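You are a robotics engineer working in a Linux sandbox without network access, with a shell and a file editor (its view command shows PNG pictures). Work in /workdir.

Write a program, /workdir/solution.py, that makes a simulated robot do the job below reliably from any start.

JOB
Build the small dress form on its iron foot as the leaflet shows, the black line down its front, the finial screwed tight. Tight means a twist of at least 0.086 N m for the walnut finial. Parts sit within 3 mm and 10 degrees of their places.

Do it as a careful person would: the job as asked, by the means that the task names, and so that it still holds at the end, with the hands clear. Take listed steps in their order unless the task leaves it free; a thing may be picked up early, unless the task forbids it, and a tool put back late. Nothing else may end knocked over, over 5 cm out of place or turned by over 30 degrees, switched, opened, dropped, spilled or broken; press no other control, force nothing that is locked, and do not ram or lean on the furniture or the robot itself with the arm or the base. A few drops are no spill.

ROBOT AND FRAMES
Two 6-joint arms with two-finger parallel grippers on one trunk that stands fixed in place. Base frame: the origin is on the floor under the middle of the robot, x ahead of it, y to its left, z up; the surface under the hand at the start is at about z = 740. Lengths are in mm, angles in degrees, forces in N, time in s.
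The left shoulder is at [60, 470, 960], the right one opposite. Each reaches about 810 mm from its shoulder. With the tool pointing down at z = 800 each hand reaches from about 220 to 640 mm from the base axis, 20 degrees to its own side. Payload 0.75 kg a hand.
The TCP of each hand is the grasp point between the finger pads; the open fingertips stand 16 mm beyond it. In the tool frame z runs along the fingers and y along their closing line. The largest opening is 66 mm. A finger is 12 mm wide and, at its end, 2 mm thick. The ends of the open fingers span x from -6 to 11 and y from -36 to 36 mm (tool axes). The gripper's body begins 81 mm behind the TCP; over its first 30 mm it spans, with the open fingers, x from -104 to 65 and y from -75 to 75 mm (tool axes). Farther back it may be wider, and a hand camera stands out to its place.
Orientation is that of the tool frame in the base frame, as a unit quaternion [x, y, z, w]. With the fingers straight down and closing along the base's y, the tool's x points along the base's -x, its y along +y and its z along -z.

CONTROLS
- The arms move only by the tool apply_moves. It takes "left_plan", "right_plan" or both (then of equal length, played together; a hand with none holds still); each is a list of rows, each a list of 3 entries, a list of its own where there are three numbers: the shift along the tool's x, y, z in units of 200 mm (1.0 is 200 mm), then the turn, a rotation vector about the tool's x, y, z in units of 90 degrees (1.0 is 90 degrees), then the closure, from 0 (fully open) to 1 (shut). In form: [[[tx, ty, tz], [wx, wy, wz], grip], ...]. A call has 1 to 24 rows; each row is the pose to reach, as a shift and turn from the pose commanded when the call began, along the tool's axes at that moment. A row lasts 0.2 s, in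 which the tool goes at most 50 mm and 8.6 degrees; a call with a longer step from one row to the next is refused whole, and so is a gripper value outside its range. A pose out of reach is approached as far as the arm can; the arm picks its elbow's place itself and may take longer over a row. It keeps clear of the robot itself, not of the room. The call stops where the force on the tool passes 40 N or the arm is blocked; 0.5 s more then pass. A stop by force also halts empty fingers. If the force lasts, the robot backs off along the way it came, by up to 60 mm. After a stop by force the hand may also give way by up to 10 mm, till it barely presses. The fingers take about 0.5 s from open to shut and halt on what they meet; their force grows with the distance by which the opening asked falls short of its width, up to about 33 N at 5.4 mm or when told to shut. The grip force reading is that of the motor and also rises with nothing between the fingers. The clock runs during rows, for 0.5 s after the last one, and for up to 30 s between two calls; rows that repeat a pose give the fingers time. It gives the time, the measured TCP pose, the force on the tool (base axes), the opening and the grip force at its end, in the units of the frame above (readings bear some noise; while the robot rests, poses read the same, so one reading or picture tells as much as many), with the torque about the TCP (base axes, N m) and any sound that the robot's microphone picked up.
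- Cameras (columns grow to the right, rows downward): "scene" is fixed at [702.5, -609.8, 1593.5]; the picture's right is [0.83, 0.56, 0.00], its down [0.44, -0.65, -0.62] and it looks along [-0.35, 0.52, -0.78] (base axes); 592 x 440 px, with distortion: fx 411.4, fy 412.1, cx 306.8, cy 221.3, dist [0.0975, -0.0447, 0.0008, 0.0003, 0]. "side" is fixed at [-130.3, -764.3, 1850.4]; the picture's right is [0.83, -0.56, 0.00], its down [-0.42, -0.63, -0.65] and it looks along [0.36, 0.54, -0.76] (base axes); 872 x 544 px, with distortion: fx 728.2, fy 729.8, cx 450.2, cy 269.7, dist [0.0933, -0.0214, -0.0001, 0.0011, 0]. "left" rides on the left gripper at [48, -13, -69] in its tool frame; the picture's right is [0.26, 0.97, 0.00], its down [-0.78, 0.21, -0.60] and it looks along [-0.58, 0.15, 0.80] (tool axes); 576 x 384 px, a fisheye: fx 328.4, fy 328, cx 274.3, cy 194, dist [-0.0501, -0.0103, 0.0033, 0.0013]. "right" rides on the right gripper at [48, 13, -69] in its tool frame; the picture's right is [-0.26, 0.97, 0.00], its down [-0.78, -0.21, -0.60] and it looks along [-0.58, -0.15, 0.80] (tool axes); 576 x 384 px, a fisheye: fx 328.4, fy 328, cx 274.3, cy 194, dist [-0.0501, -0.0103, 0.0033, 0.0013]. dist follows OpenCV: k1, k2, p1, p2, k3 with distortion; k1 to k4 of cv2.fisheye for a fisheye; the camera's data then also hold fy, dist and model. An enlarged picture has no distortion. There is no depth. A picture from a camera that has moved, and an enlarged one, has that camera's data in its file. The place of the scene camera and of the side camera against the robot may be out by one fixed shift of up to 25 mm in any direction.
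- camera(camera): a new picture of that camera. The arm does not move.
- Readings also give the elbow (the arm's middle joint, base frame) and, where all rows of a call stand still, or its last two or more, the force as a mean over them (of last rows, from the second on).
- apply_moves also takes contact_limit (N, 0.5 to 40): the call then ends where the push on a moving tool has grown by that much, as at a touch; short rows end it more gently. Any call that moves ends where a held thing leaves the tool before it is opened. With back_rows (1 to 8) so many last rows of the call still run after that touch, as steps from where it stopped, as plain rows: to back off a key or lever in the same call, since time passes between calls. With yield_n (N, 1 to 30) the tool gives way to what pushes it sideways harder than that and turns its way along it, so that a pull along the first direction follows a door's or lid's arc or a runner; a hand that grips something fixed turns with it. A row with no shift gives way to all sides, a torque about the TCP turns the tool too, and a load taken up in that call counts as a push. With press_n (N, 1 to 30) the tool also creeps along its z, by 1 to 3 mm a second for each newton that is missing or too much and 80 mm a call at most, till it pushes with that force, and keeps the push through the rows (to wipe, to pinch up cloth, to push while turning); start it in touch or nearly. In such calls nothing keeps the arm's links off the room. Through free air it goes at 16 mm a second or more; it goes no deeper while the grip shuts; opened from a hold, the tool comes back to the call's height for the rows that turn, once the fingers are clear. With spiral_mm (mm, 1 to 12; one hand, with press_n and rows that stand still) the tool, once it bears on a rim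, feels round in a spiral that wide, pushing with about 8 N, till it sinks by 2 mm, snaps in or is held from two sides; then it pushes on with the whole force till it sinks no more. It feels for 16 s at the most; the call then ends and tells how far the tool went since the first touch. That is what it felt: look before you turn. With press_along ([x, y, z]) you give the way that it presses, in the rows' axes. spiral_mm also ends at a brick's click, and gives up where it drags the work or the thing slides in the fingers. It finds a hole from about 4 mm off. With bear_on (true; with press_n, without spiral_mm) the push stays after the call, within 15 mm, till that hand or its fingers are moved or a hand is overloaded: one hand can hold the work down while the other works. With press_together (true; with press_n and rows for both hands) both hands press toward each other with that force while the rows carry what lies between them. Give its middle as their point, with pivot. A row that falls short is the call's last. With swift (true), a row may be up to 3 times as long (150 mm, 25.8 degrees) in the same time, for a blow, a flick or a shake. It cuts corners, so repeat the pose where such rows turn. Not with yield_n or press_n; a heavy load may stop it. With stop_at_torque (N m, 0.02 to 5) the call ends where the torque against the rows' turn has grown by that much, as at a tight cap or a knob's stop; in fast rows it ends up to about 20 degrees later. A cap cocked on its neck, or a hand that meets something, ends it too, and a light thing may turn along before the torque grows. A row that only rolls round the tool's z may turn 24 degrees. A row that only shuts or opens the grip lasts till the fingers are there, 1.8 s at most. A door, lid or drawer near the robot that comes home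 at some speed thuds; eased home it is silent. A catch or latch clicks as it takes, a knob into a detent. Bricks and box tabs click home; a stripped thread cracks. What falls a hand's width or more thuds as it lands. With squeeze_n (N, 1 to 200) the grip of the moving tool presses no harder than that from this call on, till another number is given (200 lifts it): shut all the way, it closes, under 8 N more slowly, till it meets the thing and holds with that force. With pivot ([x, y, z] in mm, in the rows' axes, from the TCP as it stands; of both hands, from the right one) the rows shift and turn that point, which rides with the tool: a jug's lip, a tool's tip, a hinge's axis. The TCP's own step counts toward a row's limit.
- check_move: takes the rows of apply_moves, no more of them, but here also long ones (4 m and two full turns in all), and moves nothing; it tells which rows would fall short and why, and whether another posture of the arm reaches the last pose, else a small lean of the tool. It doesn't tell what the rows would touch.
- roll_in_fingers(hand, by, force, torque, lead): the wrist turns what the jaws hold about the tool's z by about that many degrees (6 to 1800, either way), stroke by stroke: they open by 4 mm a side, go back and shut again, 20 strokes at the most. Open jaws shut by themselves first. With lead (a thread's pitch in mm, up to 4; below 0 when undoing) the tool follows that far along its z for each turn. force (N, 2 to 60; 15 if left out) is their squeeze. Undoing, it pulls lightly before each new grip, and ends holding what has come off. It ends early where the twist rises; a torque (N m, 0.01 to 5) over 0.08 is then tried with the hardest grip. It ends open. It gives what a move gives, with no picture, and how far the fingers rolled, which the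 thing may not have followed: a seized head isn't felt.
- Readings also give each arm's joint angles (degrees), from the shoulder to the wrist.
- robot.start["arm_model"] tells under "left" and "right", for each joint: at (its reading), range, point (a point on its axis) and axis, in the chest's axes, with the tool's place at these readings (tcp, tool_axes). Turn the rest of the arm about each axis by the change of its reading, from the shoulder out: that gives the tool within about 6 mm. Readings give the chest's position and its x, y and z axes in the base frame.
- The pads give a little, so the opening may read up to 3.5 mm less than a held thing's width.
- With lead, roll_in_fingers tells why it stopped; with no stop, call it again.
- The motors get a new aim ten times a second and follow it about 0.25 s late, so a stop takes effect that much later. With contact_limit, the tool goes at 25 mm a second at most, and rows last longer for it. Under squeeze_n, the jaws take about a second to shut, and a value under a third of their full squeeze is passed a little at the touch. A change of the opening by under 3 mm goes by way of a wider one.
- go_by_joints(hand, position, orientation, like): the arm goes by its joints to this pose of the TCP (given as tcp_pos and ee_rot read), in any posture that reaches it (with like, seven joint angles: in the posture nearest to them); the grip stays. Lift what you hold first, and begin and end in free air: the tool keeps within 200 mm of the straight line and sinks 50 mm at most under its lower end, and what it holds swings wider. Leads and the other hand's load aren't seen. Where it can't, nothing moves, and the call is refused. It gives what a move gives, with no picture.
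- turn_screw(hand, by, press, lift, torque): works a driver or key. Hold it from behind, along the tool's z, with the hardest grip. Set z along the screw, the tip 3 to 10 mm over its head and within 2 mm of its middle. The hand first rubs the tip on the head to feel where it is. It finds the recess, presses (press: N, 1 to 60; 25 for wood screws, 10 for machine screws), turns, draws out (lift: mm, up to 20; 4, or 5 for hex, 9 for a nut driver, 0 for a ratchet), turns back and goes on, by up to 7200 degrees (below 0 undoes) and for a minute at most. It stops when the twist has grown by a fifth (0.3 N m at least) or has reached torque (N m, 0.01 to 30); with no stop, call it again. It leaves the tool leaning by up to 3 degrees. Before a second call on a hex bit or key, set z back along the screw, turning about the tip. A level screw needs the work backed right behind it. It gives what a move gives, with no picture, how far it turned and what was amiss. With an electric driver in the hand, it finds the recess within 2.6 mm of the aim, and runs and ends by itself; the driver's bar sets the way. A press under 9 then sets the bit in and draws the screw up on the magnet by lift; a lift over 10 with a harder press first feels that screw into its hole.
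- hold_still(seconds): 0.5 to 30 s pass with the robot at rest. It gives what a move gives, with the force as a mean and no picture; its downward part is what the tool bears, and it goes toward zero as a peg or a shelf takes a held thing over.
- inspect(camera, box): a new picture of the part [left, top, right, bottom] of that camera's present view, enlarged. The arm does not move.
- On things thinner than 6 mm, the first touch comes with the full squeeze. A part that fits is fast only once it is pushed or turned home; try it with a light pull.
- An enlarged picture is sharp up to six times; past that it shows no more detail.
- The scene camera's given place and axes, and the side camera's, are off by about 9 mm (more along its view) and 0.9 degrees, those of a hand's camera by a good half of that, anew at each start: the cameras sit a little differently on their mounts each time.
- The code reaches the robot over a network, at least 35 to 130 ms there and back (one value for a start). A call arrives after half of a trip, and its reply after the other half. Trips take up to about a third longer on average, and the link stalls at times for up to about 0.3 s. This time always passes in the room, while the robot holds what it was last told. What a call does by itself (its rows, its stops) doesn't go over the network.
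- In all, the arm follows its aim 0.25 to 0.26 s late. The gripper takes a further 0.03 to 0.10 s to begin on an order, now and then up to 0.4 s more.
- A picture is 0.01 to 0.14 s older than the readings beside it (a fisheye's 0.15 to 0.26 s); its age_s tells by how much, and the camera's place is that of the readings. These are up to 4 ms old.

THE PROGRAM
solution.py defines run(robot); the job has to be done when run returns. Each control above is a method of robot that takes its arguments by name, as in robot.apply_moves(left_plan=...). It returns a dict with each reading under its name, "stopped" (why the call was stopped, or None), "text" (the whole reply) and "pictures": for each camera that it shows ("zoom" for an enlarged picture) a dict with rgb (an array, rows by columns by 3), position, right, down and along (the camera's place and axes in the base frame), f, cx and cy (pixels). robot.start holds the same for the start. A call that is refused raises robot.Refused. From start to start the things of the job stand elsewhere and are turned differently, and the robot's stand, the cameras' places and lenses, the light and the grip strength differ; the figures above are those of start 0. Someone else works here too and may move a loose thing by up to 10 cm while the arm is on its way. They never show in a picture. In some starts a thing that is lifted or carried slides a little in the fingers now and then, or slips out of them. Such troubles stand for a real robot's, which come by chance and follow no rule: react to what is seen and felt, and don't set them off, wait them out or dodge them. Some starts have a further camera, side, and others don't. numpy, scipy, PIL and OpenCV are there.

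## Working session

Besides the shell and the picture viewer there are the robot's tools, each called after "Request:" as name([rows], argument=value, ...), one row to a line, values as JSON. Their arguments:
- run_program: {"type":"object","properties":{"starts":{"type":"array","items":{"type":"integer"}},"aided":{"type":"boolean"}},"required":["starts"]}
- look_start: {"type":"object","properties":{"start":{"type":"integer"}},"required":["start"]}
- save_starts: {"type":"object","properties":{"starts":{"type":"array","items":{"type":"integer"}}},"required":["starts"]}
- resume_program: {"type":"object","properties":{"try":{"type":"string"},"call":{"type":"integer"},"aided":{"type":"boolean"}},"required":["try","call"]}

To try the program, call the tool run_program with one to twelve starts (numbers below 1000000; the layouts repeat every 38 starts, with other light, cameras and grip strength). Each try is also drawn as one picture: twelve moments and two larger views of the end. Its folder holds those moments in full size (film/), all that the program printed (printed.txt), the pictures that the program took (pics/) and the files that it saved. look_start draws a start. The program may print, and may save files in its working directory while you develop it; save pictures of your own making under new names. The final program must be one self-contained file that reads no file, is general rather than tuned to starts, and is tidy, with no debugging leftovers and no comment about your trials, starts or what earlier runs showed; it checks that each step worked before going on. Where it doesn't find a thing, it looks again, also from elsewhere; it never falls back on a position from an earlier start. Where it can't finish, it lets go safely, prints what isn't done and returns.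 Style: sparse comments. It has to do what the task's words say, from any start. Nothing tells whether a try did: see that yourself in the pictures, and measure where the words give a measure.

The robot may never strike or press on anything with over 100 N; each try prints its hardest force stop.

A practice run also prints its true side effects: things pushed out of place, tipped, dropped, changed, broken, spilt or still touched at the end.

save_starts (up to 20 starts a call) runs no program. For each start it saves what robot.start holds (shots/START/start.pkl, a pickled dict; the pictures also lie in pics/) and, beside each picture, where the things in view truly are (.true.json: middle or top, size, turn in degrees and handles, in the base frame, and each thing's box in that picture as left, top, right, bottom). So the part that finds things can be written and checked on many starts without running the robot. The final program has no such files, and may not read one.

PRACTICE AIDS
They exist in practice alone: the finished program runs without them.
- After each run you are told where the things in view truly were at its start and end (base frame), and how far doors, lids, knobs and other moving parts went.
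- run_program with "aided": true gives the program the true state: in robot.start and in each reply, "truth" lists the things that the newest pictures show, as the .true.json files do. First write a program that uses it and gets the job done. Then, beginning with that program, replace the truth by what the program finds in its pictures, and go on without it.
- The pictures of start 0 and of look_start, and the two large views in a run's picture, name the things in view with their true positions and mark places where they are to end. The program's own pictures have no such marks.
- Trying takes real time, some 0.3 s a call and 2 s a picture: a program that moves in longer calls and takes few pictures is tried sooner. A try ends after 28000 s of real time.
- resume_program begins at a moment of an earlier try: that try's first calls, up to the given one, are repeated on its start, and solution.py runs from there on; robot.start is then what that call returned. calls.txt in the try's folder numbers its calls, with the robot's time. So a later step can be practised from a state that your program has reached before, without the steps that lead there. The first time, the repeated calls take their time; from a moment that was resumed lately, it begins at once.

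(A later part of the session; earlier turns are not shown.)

View /tmp/m.png

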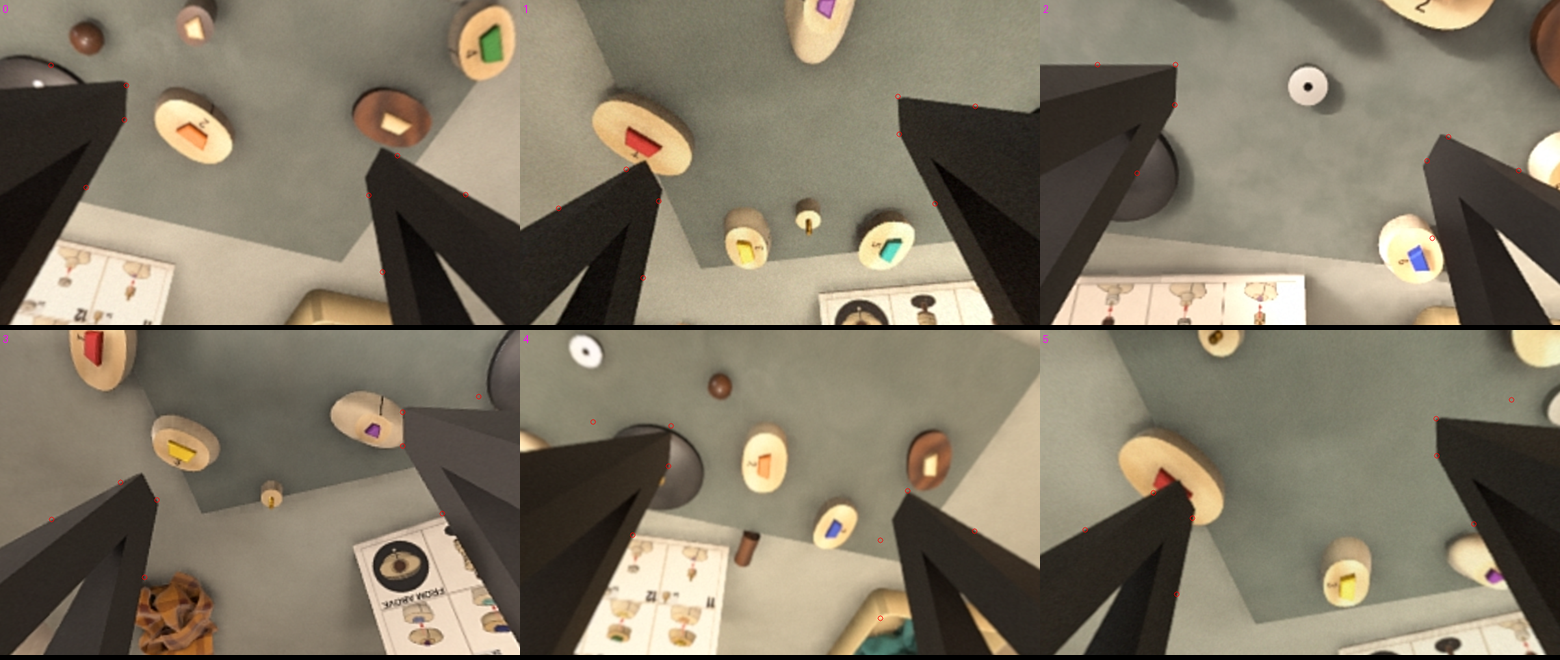

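```bash
cd /workdir && wc -l src/*.py dev/*.py && cat src/a_geom.py src/b_parts.py
```

```text
   173 src/a_geom.py
   114 src/b_parts.py
   250 src/c_vision.py
   164 src/d_arm.py
   278 src/e_bench.py
   317 src/f_plan.py
   495 src/g_job.py
   248 dev/a_geom.py
    90 dev/base0.py
     7 dev/build.py
    25 dev/common.py
    32 dev/e1.py
    25 dev/e2.py
    52 dev/e3.py
     7 dev/ed.py
   149 dev/hooks.py
    28 dev/kin.py
  1791 dev/lib.py
    15 dev/mont.py
     8 dev/mv.py
   127 dev/shapefit.py
    76 dev/t_mock.py
    49 dev/t_plan.py
    22 dev/t_scan.py
    36 dev/t_survey.py
    39 dev/t_tips.py
     1 dev/w.py
    19 dev/x1.py
    50 dev/x2.py
    58 dev/x3.py
  4745 total
"""Builds the dress form: one arm stacks the parts and screws the finial on, the other fetches for it."""
import itertools
import math

import cv2
import numpy as np
from scipy.optimize import linear_sum_assignment
from scipy.spatial import ConvexHull

cv2.setNumThreads(1)

UP = np.array([0.0, 0.0, 1.0])


# ---------------------------------------------------------------- poses (mm, degrees)

def norm(v):
    return np.sqrt(np.einsum("...i,...i", v, v))


def unit(v):
    return v / (norm(v)[..., None] + 1e-12)


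def across(a, b):
    """Level distance."""
    return norm((a - b)[..., :2])


def wrap(angle):
    return (angle + 180) % 360 - 180


def bearing(v):
    return math.degrees(math.atan2(v[1], v[0]))


def heading(angle):
    return np.array([math.cos(math.radians(angle)), math.sin(math.radians(angle)), 0.0])


def between(a, b):
    return math.degrees(math.acos(np.clip(unit(a) @ unit(b), -1, 1)))


def pose(shift=(0, 0, 0), turn=(0, 0, 0)):
    T = np.eye(4)
    T[:3, :3] = cv2.Rodrigues(np.radians(np.asarray(turn, float)))[0]
    T[:3, 3] = shift
    return T


def spin(angle):
    return pose(turn=(0, 0, angle))


def turn_of(T):
    R = T[:3, :3]
    s = np.array([R[2, 1] - R[1, 2], R[0, 2] - R[2, 0], R[1, 0] - R[0, 1]]) / 2
    c = (np.trace(R) - 1) / 2
    if c < -0.99:
        return np.degrees(cv2.Rodrigues(np.ascontiguousarray(R))[0].ravel())
    return unit(s) * math.degrees(math.atan2(norm(s), c))


def inv(T):
    U = np.eye(4)
    U[:3, :3] = T[:3, :3].T
    U[:3, 3] = -U[:3, :3] @ T[:3, 3]
    return U


def apply(T, points):
    return np.asarray(points, float) @ T[:3, :3].T + T[:3, 3]


def moved(T, shift, turn=(0, 0, 0)):
    """T shifted, and turned about its own origin, both in the outer axes."""
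    U = pose(turn=turn) @ T
    U[:3, 3] = T[:3, 3] + shift
    return U


def raised(T, dz):
    return moved(T, UP * dz)


def placed(T, local, point):
    """T shifted so that its point `local` lies at `point`."""
    return moved(T, np.asarray(point, float) - apply(T, local))


def gap(A, B):
    """Shift and turn that take pose A to pose B, in the outer axes."""
    return B[:3, 3] - A[:3, 3], turn_of(B[:3, :3] @ A[:3, :3].T)


def tilt_of(T):
    return between(T[:3, 2], UP)


def levelled(T, axis=UP):
    """T with the least turn that lays its z along the axis."""
    return moved(T, 0, unit(np.cross(T[:3, 2], axis)) * between(T[:3, 2], axis))


def yaw_of(T):
    return bearing(levelled(T)[:3, 0])


# ---------------------------------------------------------------- shapes

class Solid:
    """A body lofted through rings of points, or, from a single ring, a flat mark."""

    def __init__(self, rings, paint=None, crease=28):
        rings = np.asarray(rings, float)
        self.paint = paint
        m, n = rings.shape[:2]
        self.points = rings.reshape(-1, 3)
        at = np.arange(m * n).reshape(m, n)
        nxt = np.roll(rings, -1, 1)
        caps = np.repeat(unit(np.cross(rings, nxt).sum(1))[:, None], n, 1)
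        walls = unit(np.cross(nxt[1:] - rings[:-1], rings[1:] - nxt[:-1]))
        first = -caps[:1] if m > 1 else caps
        self.ends = np.stack([np.r_[at, at[:-1]], np.r_[np.roll(at, -1, 1), at[1:]]], -1).reshape(-1, 2)
        self.normals = np.stack([np.r_[first, walls, walls].reshape(-1, 3),
                                 np.r_[walls, caps[-1:], np.roll(walls, 1, 1)].reshape(-1, 3)])
        self.sharp = (self.normals[0] * self.normals[1]).sum(1) < math.cos(math.radians(crease))
        self.flat = m == 1
        self._planes = None
        self.corners = rings[:, ::max(1, n // 24)].reshape(-1, 3)
        self.middle = (self.corners.min(0) + self.corners.max(0)) / 2
        self.radius = norm(self.corners - self.middle).max()
        some = np.linspace(0, len(self.corners) - 1, min(len(self.corners), 17)).astype(int)
        self.probes = self.middle + 0.6 * (self.corners[some] - self.middle)

    def edges_from(self, eye):
        facing = (self.normals * unit(eye - self.points[self.ends[:, 0]])).sum(2)
        if self.flat:
            return self.ends[facing[0] > 0.2]
        front = facing > 0
        return self.ends[(front[0] != front[1]) | (self.sharp & front[0])]

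    def hides(self, eye, points, grow):
        rays, middle = points - eye, self.middle - eye
        near = middle @ middle - (unit(rays) @ middle) ** 2 < (self.radius + grow) ** 2
        if self.flat or not near.any():
            return near & False
        if self._planes is None:
            self._planes = np.unique(ConvexHull(self.corners).equations.round(3), axis=0).astype(np.float32)
        normal, offset = self._planes[:, :3], self._planes[:, 3] - np.float32(grow)
        rate = rays[near].astype(np.float32) @ normal.T + np.float32(1e-9)
        t = -(normal @ eye.astype(np.float32) + offset) / rate
        near[near] = np.where(rate < 0, t, 0).max(1, initial=0) < np.where(rate > 0, t, 1).min(1, initial=1)
        return near


def oval(z, a, front=None, back=None, power=2.0, n=48):
    t = np.arange(n) * 2 * np.pi / n
    r = (np.abs(np.cos(t)) ** power + np.abs(np.sin(t)) ** power) ** (-1 / power)
    return np.c_[a * r * np.cos(t), np.where(t > np.pi, front or a, back or a) * r * np.sin(t), np.full(n, float(z))]


def rectangle(z, x0, x1, y0, y1):
    return np.array([[x0, y0, z], [x1, y0, z], [x1, y1, z], [x0, y1, z]], float)


def trapezoid(z, back, front, depth, inset=0.0):
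    slope = (back - front) / depth / 2
    side = inset * math.hypot(1, slope)
    b, f, d = back / 2 - side - slope * inset, front / 2 - side + slope * inset, depth / 2 - inset
    return np.array([[-f, -d, z], [f, -d, z], [b, d, z], [-b, d, z]])


# ---------------------------------------------------------------- the kit

BIG_KEY, SMALL_KEY, PEG = (32, 22, 14), (15, 8, 11), 9
BOARD, LEAFLET = np.array([165.0, 390.0, 9.0]), np.array([148.0, 210.0, 265.0])

# The torso every 6 mm, its shoulders every 3 mm: half width, depth to the front, depth to the back, bust.
TORSO_LEVELS = np.r_[0:144:6, 144:169:3]
TORSO = np.array([
    [42.0, 42.9, 43.5, 43.9, 44.0, 43.6, 42.6, 41.4, 40.0, 38.2, 35.8, 33.5, 31.5, 30.1, 29.5, 30.0, 31.0,
     32.2, 33.4, 34.8, 36.0, 36.9, 37.6, 38.3, 39.6, 41.3, 43.3, 44.8, 44.6, 42.9, 39.2, 31.3, 19.0],
    [25.0, 25.4, 25.7, 25.9, 26.0, 26.0, 25.8, 25.5, 25.1, 24.5, 23.6, 22.7, 22.1, 21.8, 21.9, 22.4, 23.1,
     24.4, 25.8, 27.3, 28.6, 29.7, 29.9, 28.7, 27.0, 25.3, 23.5, 21.6, 20.0, 18.5, 17.1, 15.5, 14.1],
    [28.0, 28.9, 29.5, 29.9, 30.0, 29.7, 29.0, 28.1, 27.1, 25.7, 24.2, 22.7, 21.6, 20.7, 20.3, 20.3, 20.6,
     21.0, 21.6, 22.2, 22.6, 22.9, 23.2, 23.1, 23.6, 23.3, 22.8, 22.2, 21.5, 20.5, 19.1, 17.2, 15.0],
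    [0] * 18 + [0.3, 0.65, 1.25, 2.15, 2.55, 1.65] + [0] * 9]).T


class Part:
    """Origin: the middle of the underside. The front is -y. `height` is where the next part sits."""

    def __init__(self, name, height, solids, is_round=False, keyed=True):
        self.name, self.height, self.solids, self.round, self.keyed = name, height, solids, is_round, keyed
        self.corners = np.concatenate([solid.corners for solid in solids])
        self.half = np.abs(solids[0].points[:, :2]).max(0)
        self.top = self.corners[:, 2].max()
        self.middle = UP * height / 2
        self.radius = norm(self.corners - self.middle).max()
        self.pose = self.last_seen = self.missed_at = None

    @property
    def centre(self):
        return apply(self.pose, self.middle)

    def attitudes(self, tumbled=False):
        """The ways it may rest, each with its middle over the origin."""
        if self.round:
            tips = [0] if self.name == "foot" or self.name == "ring" and not tumbled else [0, 92]
        else:
            tips = [0, 90, -90, 180, 155, -155] if tumbled else [0]
        poses = [spin(yaw) @ pose(turn=(tip, 0, 0)) for tip in tips
                 for yaw in (range(0, 360, 15 if self.radius > 20 else 45) if tip or self.keyed else [0])]
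        return [placed(T, self.middle, UP * -apply(T, self.corners - self.middle)[:, 2].min()) for T in poses]

    def distance(self, points):
        """Roughly how far points, given in its own frame, lie outside it."""
        nearest = np.inf
        for solid in self.solids:
            if not solid.flat:
                half, p = np.ptp(solid.corners, axis=0) / 2, np.abs(points - solid.middle) + 1e-6
                k = norm(p[:, :2] / half[:2])
                aside = k * (k - 1) / norm(p[:, :2] / half[:2] ** 2) - 1
                nearest = np.minimum(nearest, np.maximum(aside, p[:, 2] - half[2]))
        return nearest


def peg(z, key, paint):
    return Solid([trapezoid(z, *key), trapezoid(z + PEG - 1.95, *key), trapezoid(z + PEG, *key, 1.75)], paint)


def socket(key):
    return Solid([trapezoid(0, *key, -0.3)[::-1]])


def turned(heights, radii, paint, crease=28, n=48):
    return Solid([oval(z, r, n=n) for z, r in zip(heights, radii)], paint, crease)


def section(name, k, paint, key):
    rings = []
    for z, (a, front, back, bust) in zip(TORSO_LEVELS - 24 * k, TORSO):
        if 0 <= z <= 24:
            ring = oval(z, a, front, back, 2.33, 72)
            aside = np.degrees(np.arctan2(ring[:, 0], -ring[:, 1]))
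            swell = bust * sum(np.exp(-((aside - lobe) / 36.6) ** 2) for lobe in (-27, 27))
            rings.append(ring + unit(ring * [1, 1, 0]) * swell[:, None])
    seam = np.array(rings)[:, 54]
    line = Solid([np.r_[seam + [0.93, -0.1, 0], seam[::-1] - [0.93, 0.1, 0]]])
    rim = [Solid(rings[-1:])] if key == SMALL_KEY else []
    return Part(name, 24, [Solid(rings, "linen", 40), peg(24, key, paint), socket(BIG_KEY), line] + rim)


def make_kit():
    """The parts in the leaflet's order."""
    dome = turned([0, 7.3, 9.1, 12.4, 14.5, 15.5, 16.3], [60, 60, 57, 48, 36, 24, 14], "iron", 70, 72)
    dot = Solid([oval(14.3, 4, n=24) - [0, 40, 0]], "white")
    plate = Solid([oval(0, 41.6, 24.0, 27.1, 2.33, 72), oval(13, 42, 25, 28, 2.33, 72)], "walnut")
    column = turned(np.linspace(0, 55, 7), [13.4, 13.3, 12.9, 12.4, 12.7, 13.2, 13.5], "walnut")
    neck = turned(np.linspace(0, 20, 4), [13.55, 12.8, 12.45, 12.6], "linen")
    stud = turned([20, 38.4, 40], [2.95, 2.95, 2], "brass", 45, 24)
    finial = turned([3.1, 6.2, 17.5, 20.5, 23, 25], [9.2, 12.7, 12.7, 10.3, 7.3, 2.2], "walnut", 60)
    bore = Solid([oval(0, 3.5, n=24)[::-1]])
    torso = zip(["hem", "hip", "belly", "waist", "rib", "bust", "shoulder"],
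                ["red", "orange", "yellow", "green", "teal", "blue", "purple"])
    return [Part("foot", 20, [dome, peg(20, SMALL_KEY, "brass"), turned([16.3, 20], [13.55] * 2, None), dot], True),
            Part("column", 55, [column, peg(55, SMALL_KEY, "linen"), socket(SMALL_KEY)], True),
            Part("plate", 13, [plate, peg(13, BIG_KEY, "linen"), socket(SMALL_KEY)]),
            *[section(name, k, paint, BIG_KEY if k < 6 else SMALL_KEY) for k, (name, paint) in enumerate(torso)],
            Part("neck", 20, [neck, stud, socket(SMALL_KEY)], True, False),
            Part("ring", 10, [turned([0, 10], [14.5] * 2, "silver"), Solid([oval(10, 3.5, n=24)]), bore], True, False),
            Part("finial", 25, [finial, turned([0, 3.1], [8.9] * 2, None), bore], True, False)]


def make_board():
    """Origin: the middle of its top."""
    x, y, _ = BOARD
    return Part("board", 0, [Solid([rectangle(0, -x, x, -y, y)])])


def make_leaflet():
    """The sheet on its stand. Origin: the middle of its lower edge; it leans back along +x."""
    back, half, top = LEAFLET
    return Part("leaflet", top, [Solid([rectangle(8, 0, 2, -half, half), rectangle(top, back, back + 2, -half, half)])])
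```

```bash
cd /workdir && cat src/c_vision.py
```

```text
# ---------------------------------------------------------------- pictures

# Ranges of hue, saturation and value.
PAINTS = {"red": (-8, 12, .45, 1, 110, 255), "orange": (19, 34, .55, 1, 150, 255),
          "yellow": (44, 64, .45, 1, 140, 255), "green": (90, 125, .35, 1, 60, 255),
          "teal": (155, 185, .35, 1, 80, 255), "blue": (218, 248, .3, 1, 70, 255),
          "purple": (280, 330, .3, 1, 60, 255), "linen": (25, 65, .15, .52, 130, 255),
          "walnut": (12, 30, .3, .75, 35, 200), "brass": (30, 56, .4, 1, 60, 255),
          "iron": (-60, 42, 0, .3, 25, 130), "silver": (-180, 180, 0, .33, 70, 255),
          "white": (-180, 180, 0, .2, 170, 255)}


def contrast(change):
    """Size of a change of log colour, in which hue counts for more than brightness."""
    r, g, b = change[..., 0], change[..., 1], change[..., 2]
    return np.sqrt(np.maximum(2 * (r * r + g * g + b * b) - 5 / 9 * (r + g + b) ** 2, 0))


class Pinhole:
    def __init__(self, camera_pose, f, centre, size):
        self.pose, self.f, self.centre, self.size = camera_pose, f, np.array(centre), np.array(size)

    @property
    def eye(self):
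        return self.pose[:3, 3]

    def pixel(self, points):
        seen = (points - self.eye) @ self.pose[:3, :3]
        return seen[..., :2] / np.maximum(seen[..., 2:], 2) * self.f + self.centre

    def ray(self, pixel):
        xy = (np.asarray(pixel, float) - self.centre) / self.f
        return np.concatenate([xy, np.ones_like(xy[..., :1])], -1) @ self.pose[:3, :3].T

    def shows(self, points, margin=3):
        pixels = self.pixel(points)
        return ((pixels > margin) & (pixels < self.size - 1 - margin)).all(-1)

    def grain(self, point):
        """Millimetres per pixel at a point."""
        return max((point - self.eye) @ self.pose[:3, 2], 20) / self.f

    def outline(self, part, T, count):
        """About `count` points on the edges that a part at pose T shows, their pixels and their normals there."""
        eye = apply(inv(T), self.eye)
        edges = [solid.points[solid.edges_from(eye)] for solid in part.solids]
        owner = np.repeat(np.arange(len(edges)), [len(e) for e in edges])
        ends = np.concatenate(edges)
        seen = self.pixel(apply(T, ends))
        run = np.r_[0, np.cumsum(norm(seen[:, 1] - seen[:, 0]) + 1e-9)]
        at = (np.arange(count) + 0.5) * run[-1] / count
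        i = np.searchsorted(run, at) - 1
        ways = ends[i, 1] - ends[i, 0]
        points = ends[i, 0] + ways * ((at - run[i]) / (run[i + 1] - run[i]))[:, None]
        keep = unhidden(part, eye, points, owner[i])
        points, ways = apply(T, points[keep]), unit(ways[keep]) @ T[:3, :3].T
        pixels = self.pixel(points)
        return points, pixels, unit(self.pixel(points + 0.05 * ways) - pixels)[:, ::-1] * [1, -1]

    def patches(self, part, T):
        """For each paint of a part, points that ought to show it."""
        owner = np.repeat(np.arange(len(part.solids)), [len(solid.probes) for solid in part.solids])
        probes = np.concatenate([solid.probes for solid in part.solids])
        keep = unhidden(part, apply(inv(T), self.eye), probes, owner)
        return [(solid.paint, apply(T, probes[keep & (owner == k)])) for k, solid in enumerate(part.solids)
                if solid.paint and keep[owner == k].any()]


def unhidden(part, eye, points, owner):
    keep = np.ones(len(points), bool)
    for k, solid in enumerate(part.solids):
        if not solid.flat:
            test = keep & (owner != k)
            keep[test] = ~solid.hides(eye, points[test], -0.5)
    return keep


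class View(Pinhole):
    """An enlarged picture. Blockers, each (solid, pose, margin), are what stands in its way."""

    def __init__(self, picture, camera):
        super().__init__(None, picture["f"], (picture["cx"], picture["cy"]), picture["rgb"].shape[1::-1])
        self.tone = cv2.GaussianBlur(np.log(picture["rgb"].astype(np.float32) + 40), (0, 0), 0.9)
        self.camera = camera
        self.motors, self.width = (camera.arm.motors, camera.arm.width) if camera.arm else (None, None)
        self.refresh()

    def refresh(self):
        arm = self.camera.arm
        self.pose = self.camera.pose(self.motors)
        self.blockers = [(FINGER, T, 1.5) for T in finger_poses(arm.fk(self.motors + arm.offset), self.width)] \
            if arm else []

    def clear(self, points, blockers=()):
        keep = self.shows(points)
        for solid, T, margin in [*self.blockers, *blockers]:
            into = inv(T)
            keep[keep] = ~solid.hides(apply(into, self.eye), apply(into, points[keep]), margin)
        return keep

    def sample(self, pixels, image=None):
        return cv2.remap(self.tone if image is None else image, pixels.astype(np.float32), None, cv2.INTER_LINEAR,
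                         borderMode=cv2.BORDER_REPLICATE)

    def find_edges(self, pixels, normals, reach):
        """For each pixel, the offset along its normal to the likeliest edge, and that edge's strength (0 to 1)."""
        steps = np.arange(-int(reach) - 2, int(reach) + 3, dtype=float)
        across = normals[:, None, ::-1] * [1, -1]
        lanes = [self.sample(pixels[:, None] + normals[:, None] * steps[:, None] + k * across) for k in (-2, 0, 2)]
        mean = sum(lanes) / 3
        slope = contrast(mean[:, 2:] - mean[:, :-2]) / 2
        skew = contrast(lanes[2] - lanes[0])[:, 2:-2] / 4
        before, here, after = slope[:, :-2], slope[:, 1:-1], slope[:, 2:]
        clean = np.maximum(here - 1.2 * skew - 0.004, 0)
        strength = clean / (clean + 0.025) * ((here >= before) & (here > after))
        offset = steps[2:-2] + np.clip(0.5 * (after - before) / np.maximum(2 * here - before - after, 1e-6), -1, 1)
        best = (strength * np.exp(-(offset / reach) ** 2)).argmax(1)
        rows = np.arange(len(best))
        return offset[rows, best], strength[rows, best]


def likeness(tone, paint):
    """How well colours match a paint, from 0 to 1. Overexposed ones may be paler."""
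    h0, h1, s0, s1, v0, v1 = PAINTS[paint]
    h, s, v = cv2.split(cv2.cvtColor(np.maximum(np.exp(tone) - 40, 1), cv2.COLOR_RGB2HSV))
    off_hue = np.maximum(np.abs(wrap(h - (h0 + h1) / 2)) - (h1 - h0) / 2, 0) * np.minimum(s / 0.2, 1)
    s0 = s0 - 0.02 * (v - 240).clip(0, 12)
    return np.exp(-(off_hue / 6) ** 2 - ((s - s.clip(s0, s1)) / 0.12) ** 2 - (np.log(v / v.clip(v0, v1)) / 0.3) ** 2)


class Chart(Pinhole):
    """A view redrawn coarsely, square to the x-y plane of `frame`, to try many places of a part at once."""

    def __init__(self, view, frame, radius, grain, blockers=(), faint=0.04):
        eye, size = apply(inv(frame), view.eye), int(2 * radius / grain)
        super().__init__(frame @ pose(eye, (180, 0, 0)), eye[2] / grain,
                         size / 2 + eye[:2] * [1, -1] / grain, (size, size))
        grid = self.eye + eye[2] * self.ray(np.dstack(np.meshgrid(np.arange(size), np.arange(size))))
        blur = 0.4 * grain / view.grain(frame[:3, 3])
        self.tone = view.sample(view.pixel(grid), cv2.GaussianBlur(view.tone, (0, 0), blur))
        known = view.shows(grid).astype(np.uint8)
        for solid, T, _ in [*view.blockers, *blockers]:
            corners = self.pixel(apply(T, solid.corners)).clip(-1e5, 1e5)
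            cv2.fillConvexPoly(known, cv2.convexHull(corners.astype(np.int32)), 0)
        self.known = cv2.erode(known, np.ones((5, 5))) > 0
        gx, gy = cv2.Sobel(self.tone, -1, 1, 0) / 8, cv2.Sobel(self.tone, -1, 0, 1) / 8
        slopes = [contrast(gx * math.cos(a) + gy * math.sin(a)) for a in np.arange(8) * math.pi / 8]
        self.step, self.edges, self.paints = grain, [], {}
        for k in range(8):
            clean = np.maximum(slopes[k] - 1.2 * slopes[k - 4], 0)
            clean /= clean + faint
            clean = (cv2.dilate(clean, np.ones((3, 3))) + clean) / 2
            self.edges.append(cv2.GaussianBlur(np.where(self.known, clean, np.float32(0.2)), (0, 0), 0.7))

    def slide(self, part, T, radius):
        """The best score, and its pose, among the shifts of pose T within the plane."""
        grain = self.grain(apply(T, part.middle))
        n = math.ceil(radius / grain)

        def mean(images, pixels):
            corners = np.clip(np.round(pixels).astype(int) - n, 0, self.size - 2 * n - 1).tolist()
            return sum(im[y:y + 2 * n + 1, x:x + 2 * n + 1] for im, (x, y) in zip(images, corners)) / len(corners)

        _, pixels, normals = self.outline(part, T, 80)
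        facing = np.round(np.arctan2(normals[:, 1], normals[:, 0]) / math.pi * 8).astype(int) % 8
        score = mean([self.edges[k] for k in facing], pixels)
        for paint, points in self.patches(part, T):
            score = score * (0.4 + 0.6 * mean(itertools.repeat(self.paint(paint)), self.pixel(points)))
        y, x = np.unravel_index(score.argmax(), score.shape)
        return float(score[y, x]), moved(T, self.pose[:3, :2] @ [x - n, y - n] * grain)

    def paint(self, name):
        if name not in self.paints:
            self.paints[name] = np.where(self.known, likeness(self.tone, name), np.float32(0.2))
        return self.paints[name]

    def hints(self, part, radius):
        """Where all the paints of a part show within that distance."""
        grain, found = self.step, True
        for solid in part.solids[:2]:
            if solid.paint:
                k = max(2, int(0.5 * np.ptp(solid.corners, axis=0)[:2].min() / grain))
                solid_there = (cv2.blur(self.paint(solid.paint), (k, k)) > 0.5).astype(np.uint8)
                found = found & (cv2.dilate(solid_there, np.ones((int(2 * radius / grain),) * 2)) > 0)
        return found


class Fit:
    """A part's pose, fitted to the edges of a view from a guess whose doubt (mm, degrees; base axes) is given."""

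    def __init__(self, view, part, guess, doubt, blockers=(), reach=3.0):
        prior = np.diag(1 / np.square(doubt, dtype=float))
        self.grain = grain = view.grain(apply(guess, part.middle))
        self.pose, self.quality, self.share, self.afloat = guess, 0.0, 0.0, 0.0
        count = int(np.clip(4 * part.radius / grain, 100, 320))
        for reach in np.geomspace(np.clip(reach / grain, 4, 30), 2.5, 6):
            points, pixels, normals = view.outline(part, self.pose, count)
            keep = view.clear(points, blockers)
            if keep.sum() < 20:
                return
            points, pixels, normals = points[keep], pixels[keep], normals[keep]
            miss, strength = view.find_edges(pixels, normals, reach)
            seen = apply(inv(view.pose), points)
            pull = np.c_[normals, -(normals * seen[:, :2]).sum(1) / seen[:, 2]] * view.f / seen[:, 2:]
            pull = pull @ view.pose[:3, :3].T
            rates = np.c_[pull, np.radians(np.cross(points - self.pose[:3, 3], pull))]
            back, hold, step = np.concatenate(gap(self.pose, guess)), prior * (reach / 2.5) ** 2, np.zeros(6)
            for width in (reach, reach / 2, reach / 3):
                weight = strength / (1 + ((miss - rates @ step) / width) ** 2) ** 2 / (1 + (0.25 / grain) ** 2)
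                step = np.linalg.solve((rates.T * weight) @ rates + hold, rates.T @ (weight * miss) + hold @ back)
            self.pose = moved(self.pose, step[:3], step[3:])
        close = np.exp(-((miss - rates @ step) / max(1.2, 0.35 / grain)) ** 2)
        self.share = keep.mean()
        self.quality = (close * np.minimum(strength / 0.4, 1)).mean() * min(1.0, 0.6 + 0.6 * self.share)
        for paint, points in view.patches(part, self.pose):
            points = points[view.clear(points, blockers)]
            match = likeness(view.sample(view.pixel(points)[None]), paint).mean() if len(points) else 0.3
            self.quality *= min(1.0, 0.5 + 1.2 * match)


class Camera:
    def __init__(self, robot, name, arm=None):
        self.robot, self.name, self.arm = robot, name, arm
        self.lens = lens = robot.start["pictures"][name]
        u, _, v = np.linalg.svd(np.c_[lens["right"], lens["down"], lens["along"]])
        self.mount = pose(lens["position"])
        self.mount[:3, :3] = u @ v
        if arm:
            self.mount = inv(arm.tool) @ self.mount
        self.error = np.zeros(6)

    def pose(self, motors):
        carrier = self.arm.fk(motors + self.arm.offset) if self.arm else np.eye(4)
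        return carrier @ self.mount @ pose(self.error[:3], self.error[3:])

    def take(self, centre, radius):
        """A view of a ball of space, or None where the camera does not see it."""
        lens, size = self.lens, self.lens["rgb"].shape[1::-1]
        centre = apply(inv(self.pose(self.arm and self.arm.motors)), centre)
        rim = apply(levelled(pose(centre), unit(centre)), oval(0, radius, n=16))
        angle = np.minimum(np.arctan2(norm(rim[:, :2]), rim[:, 2]), 0.75)
        out = angle if self.arm else np.tan(angle)
        out = out * (1 + lens["dist"][0] * out ** 2 + lens["dist"][1] * out ** 4)
        pixels = (unit(rim[:, :2]) * out[:, None] * lens["f"] + [lens["cx"], lens["cy"]]).clip(0, size)
        if centre[2] <= 0 or np.ptp(pixels, axis=0).min() < 20:
            return None
        box = np.r_[pixels.min(0), pixels.max(0)].round().astype(int).tolist()
        return View(self.robot.inspect(camera=self.name, box=box)["pictures"]["zoom"], self)
```

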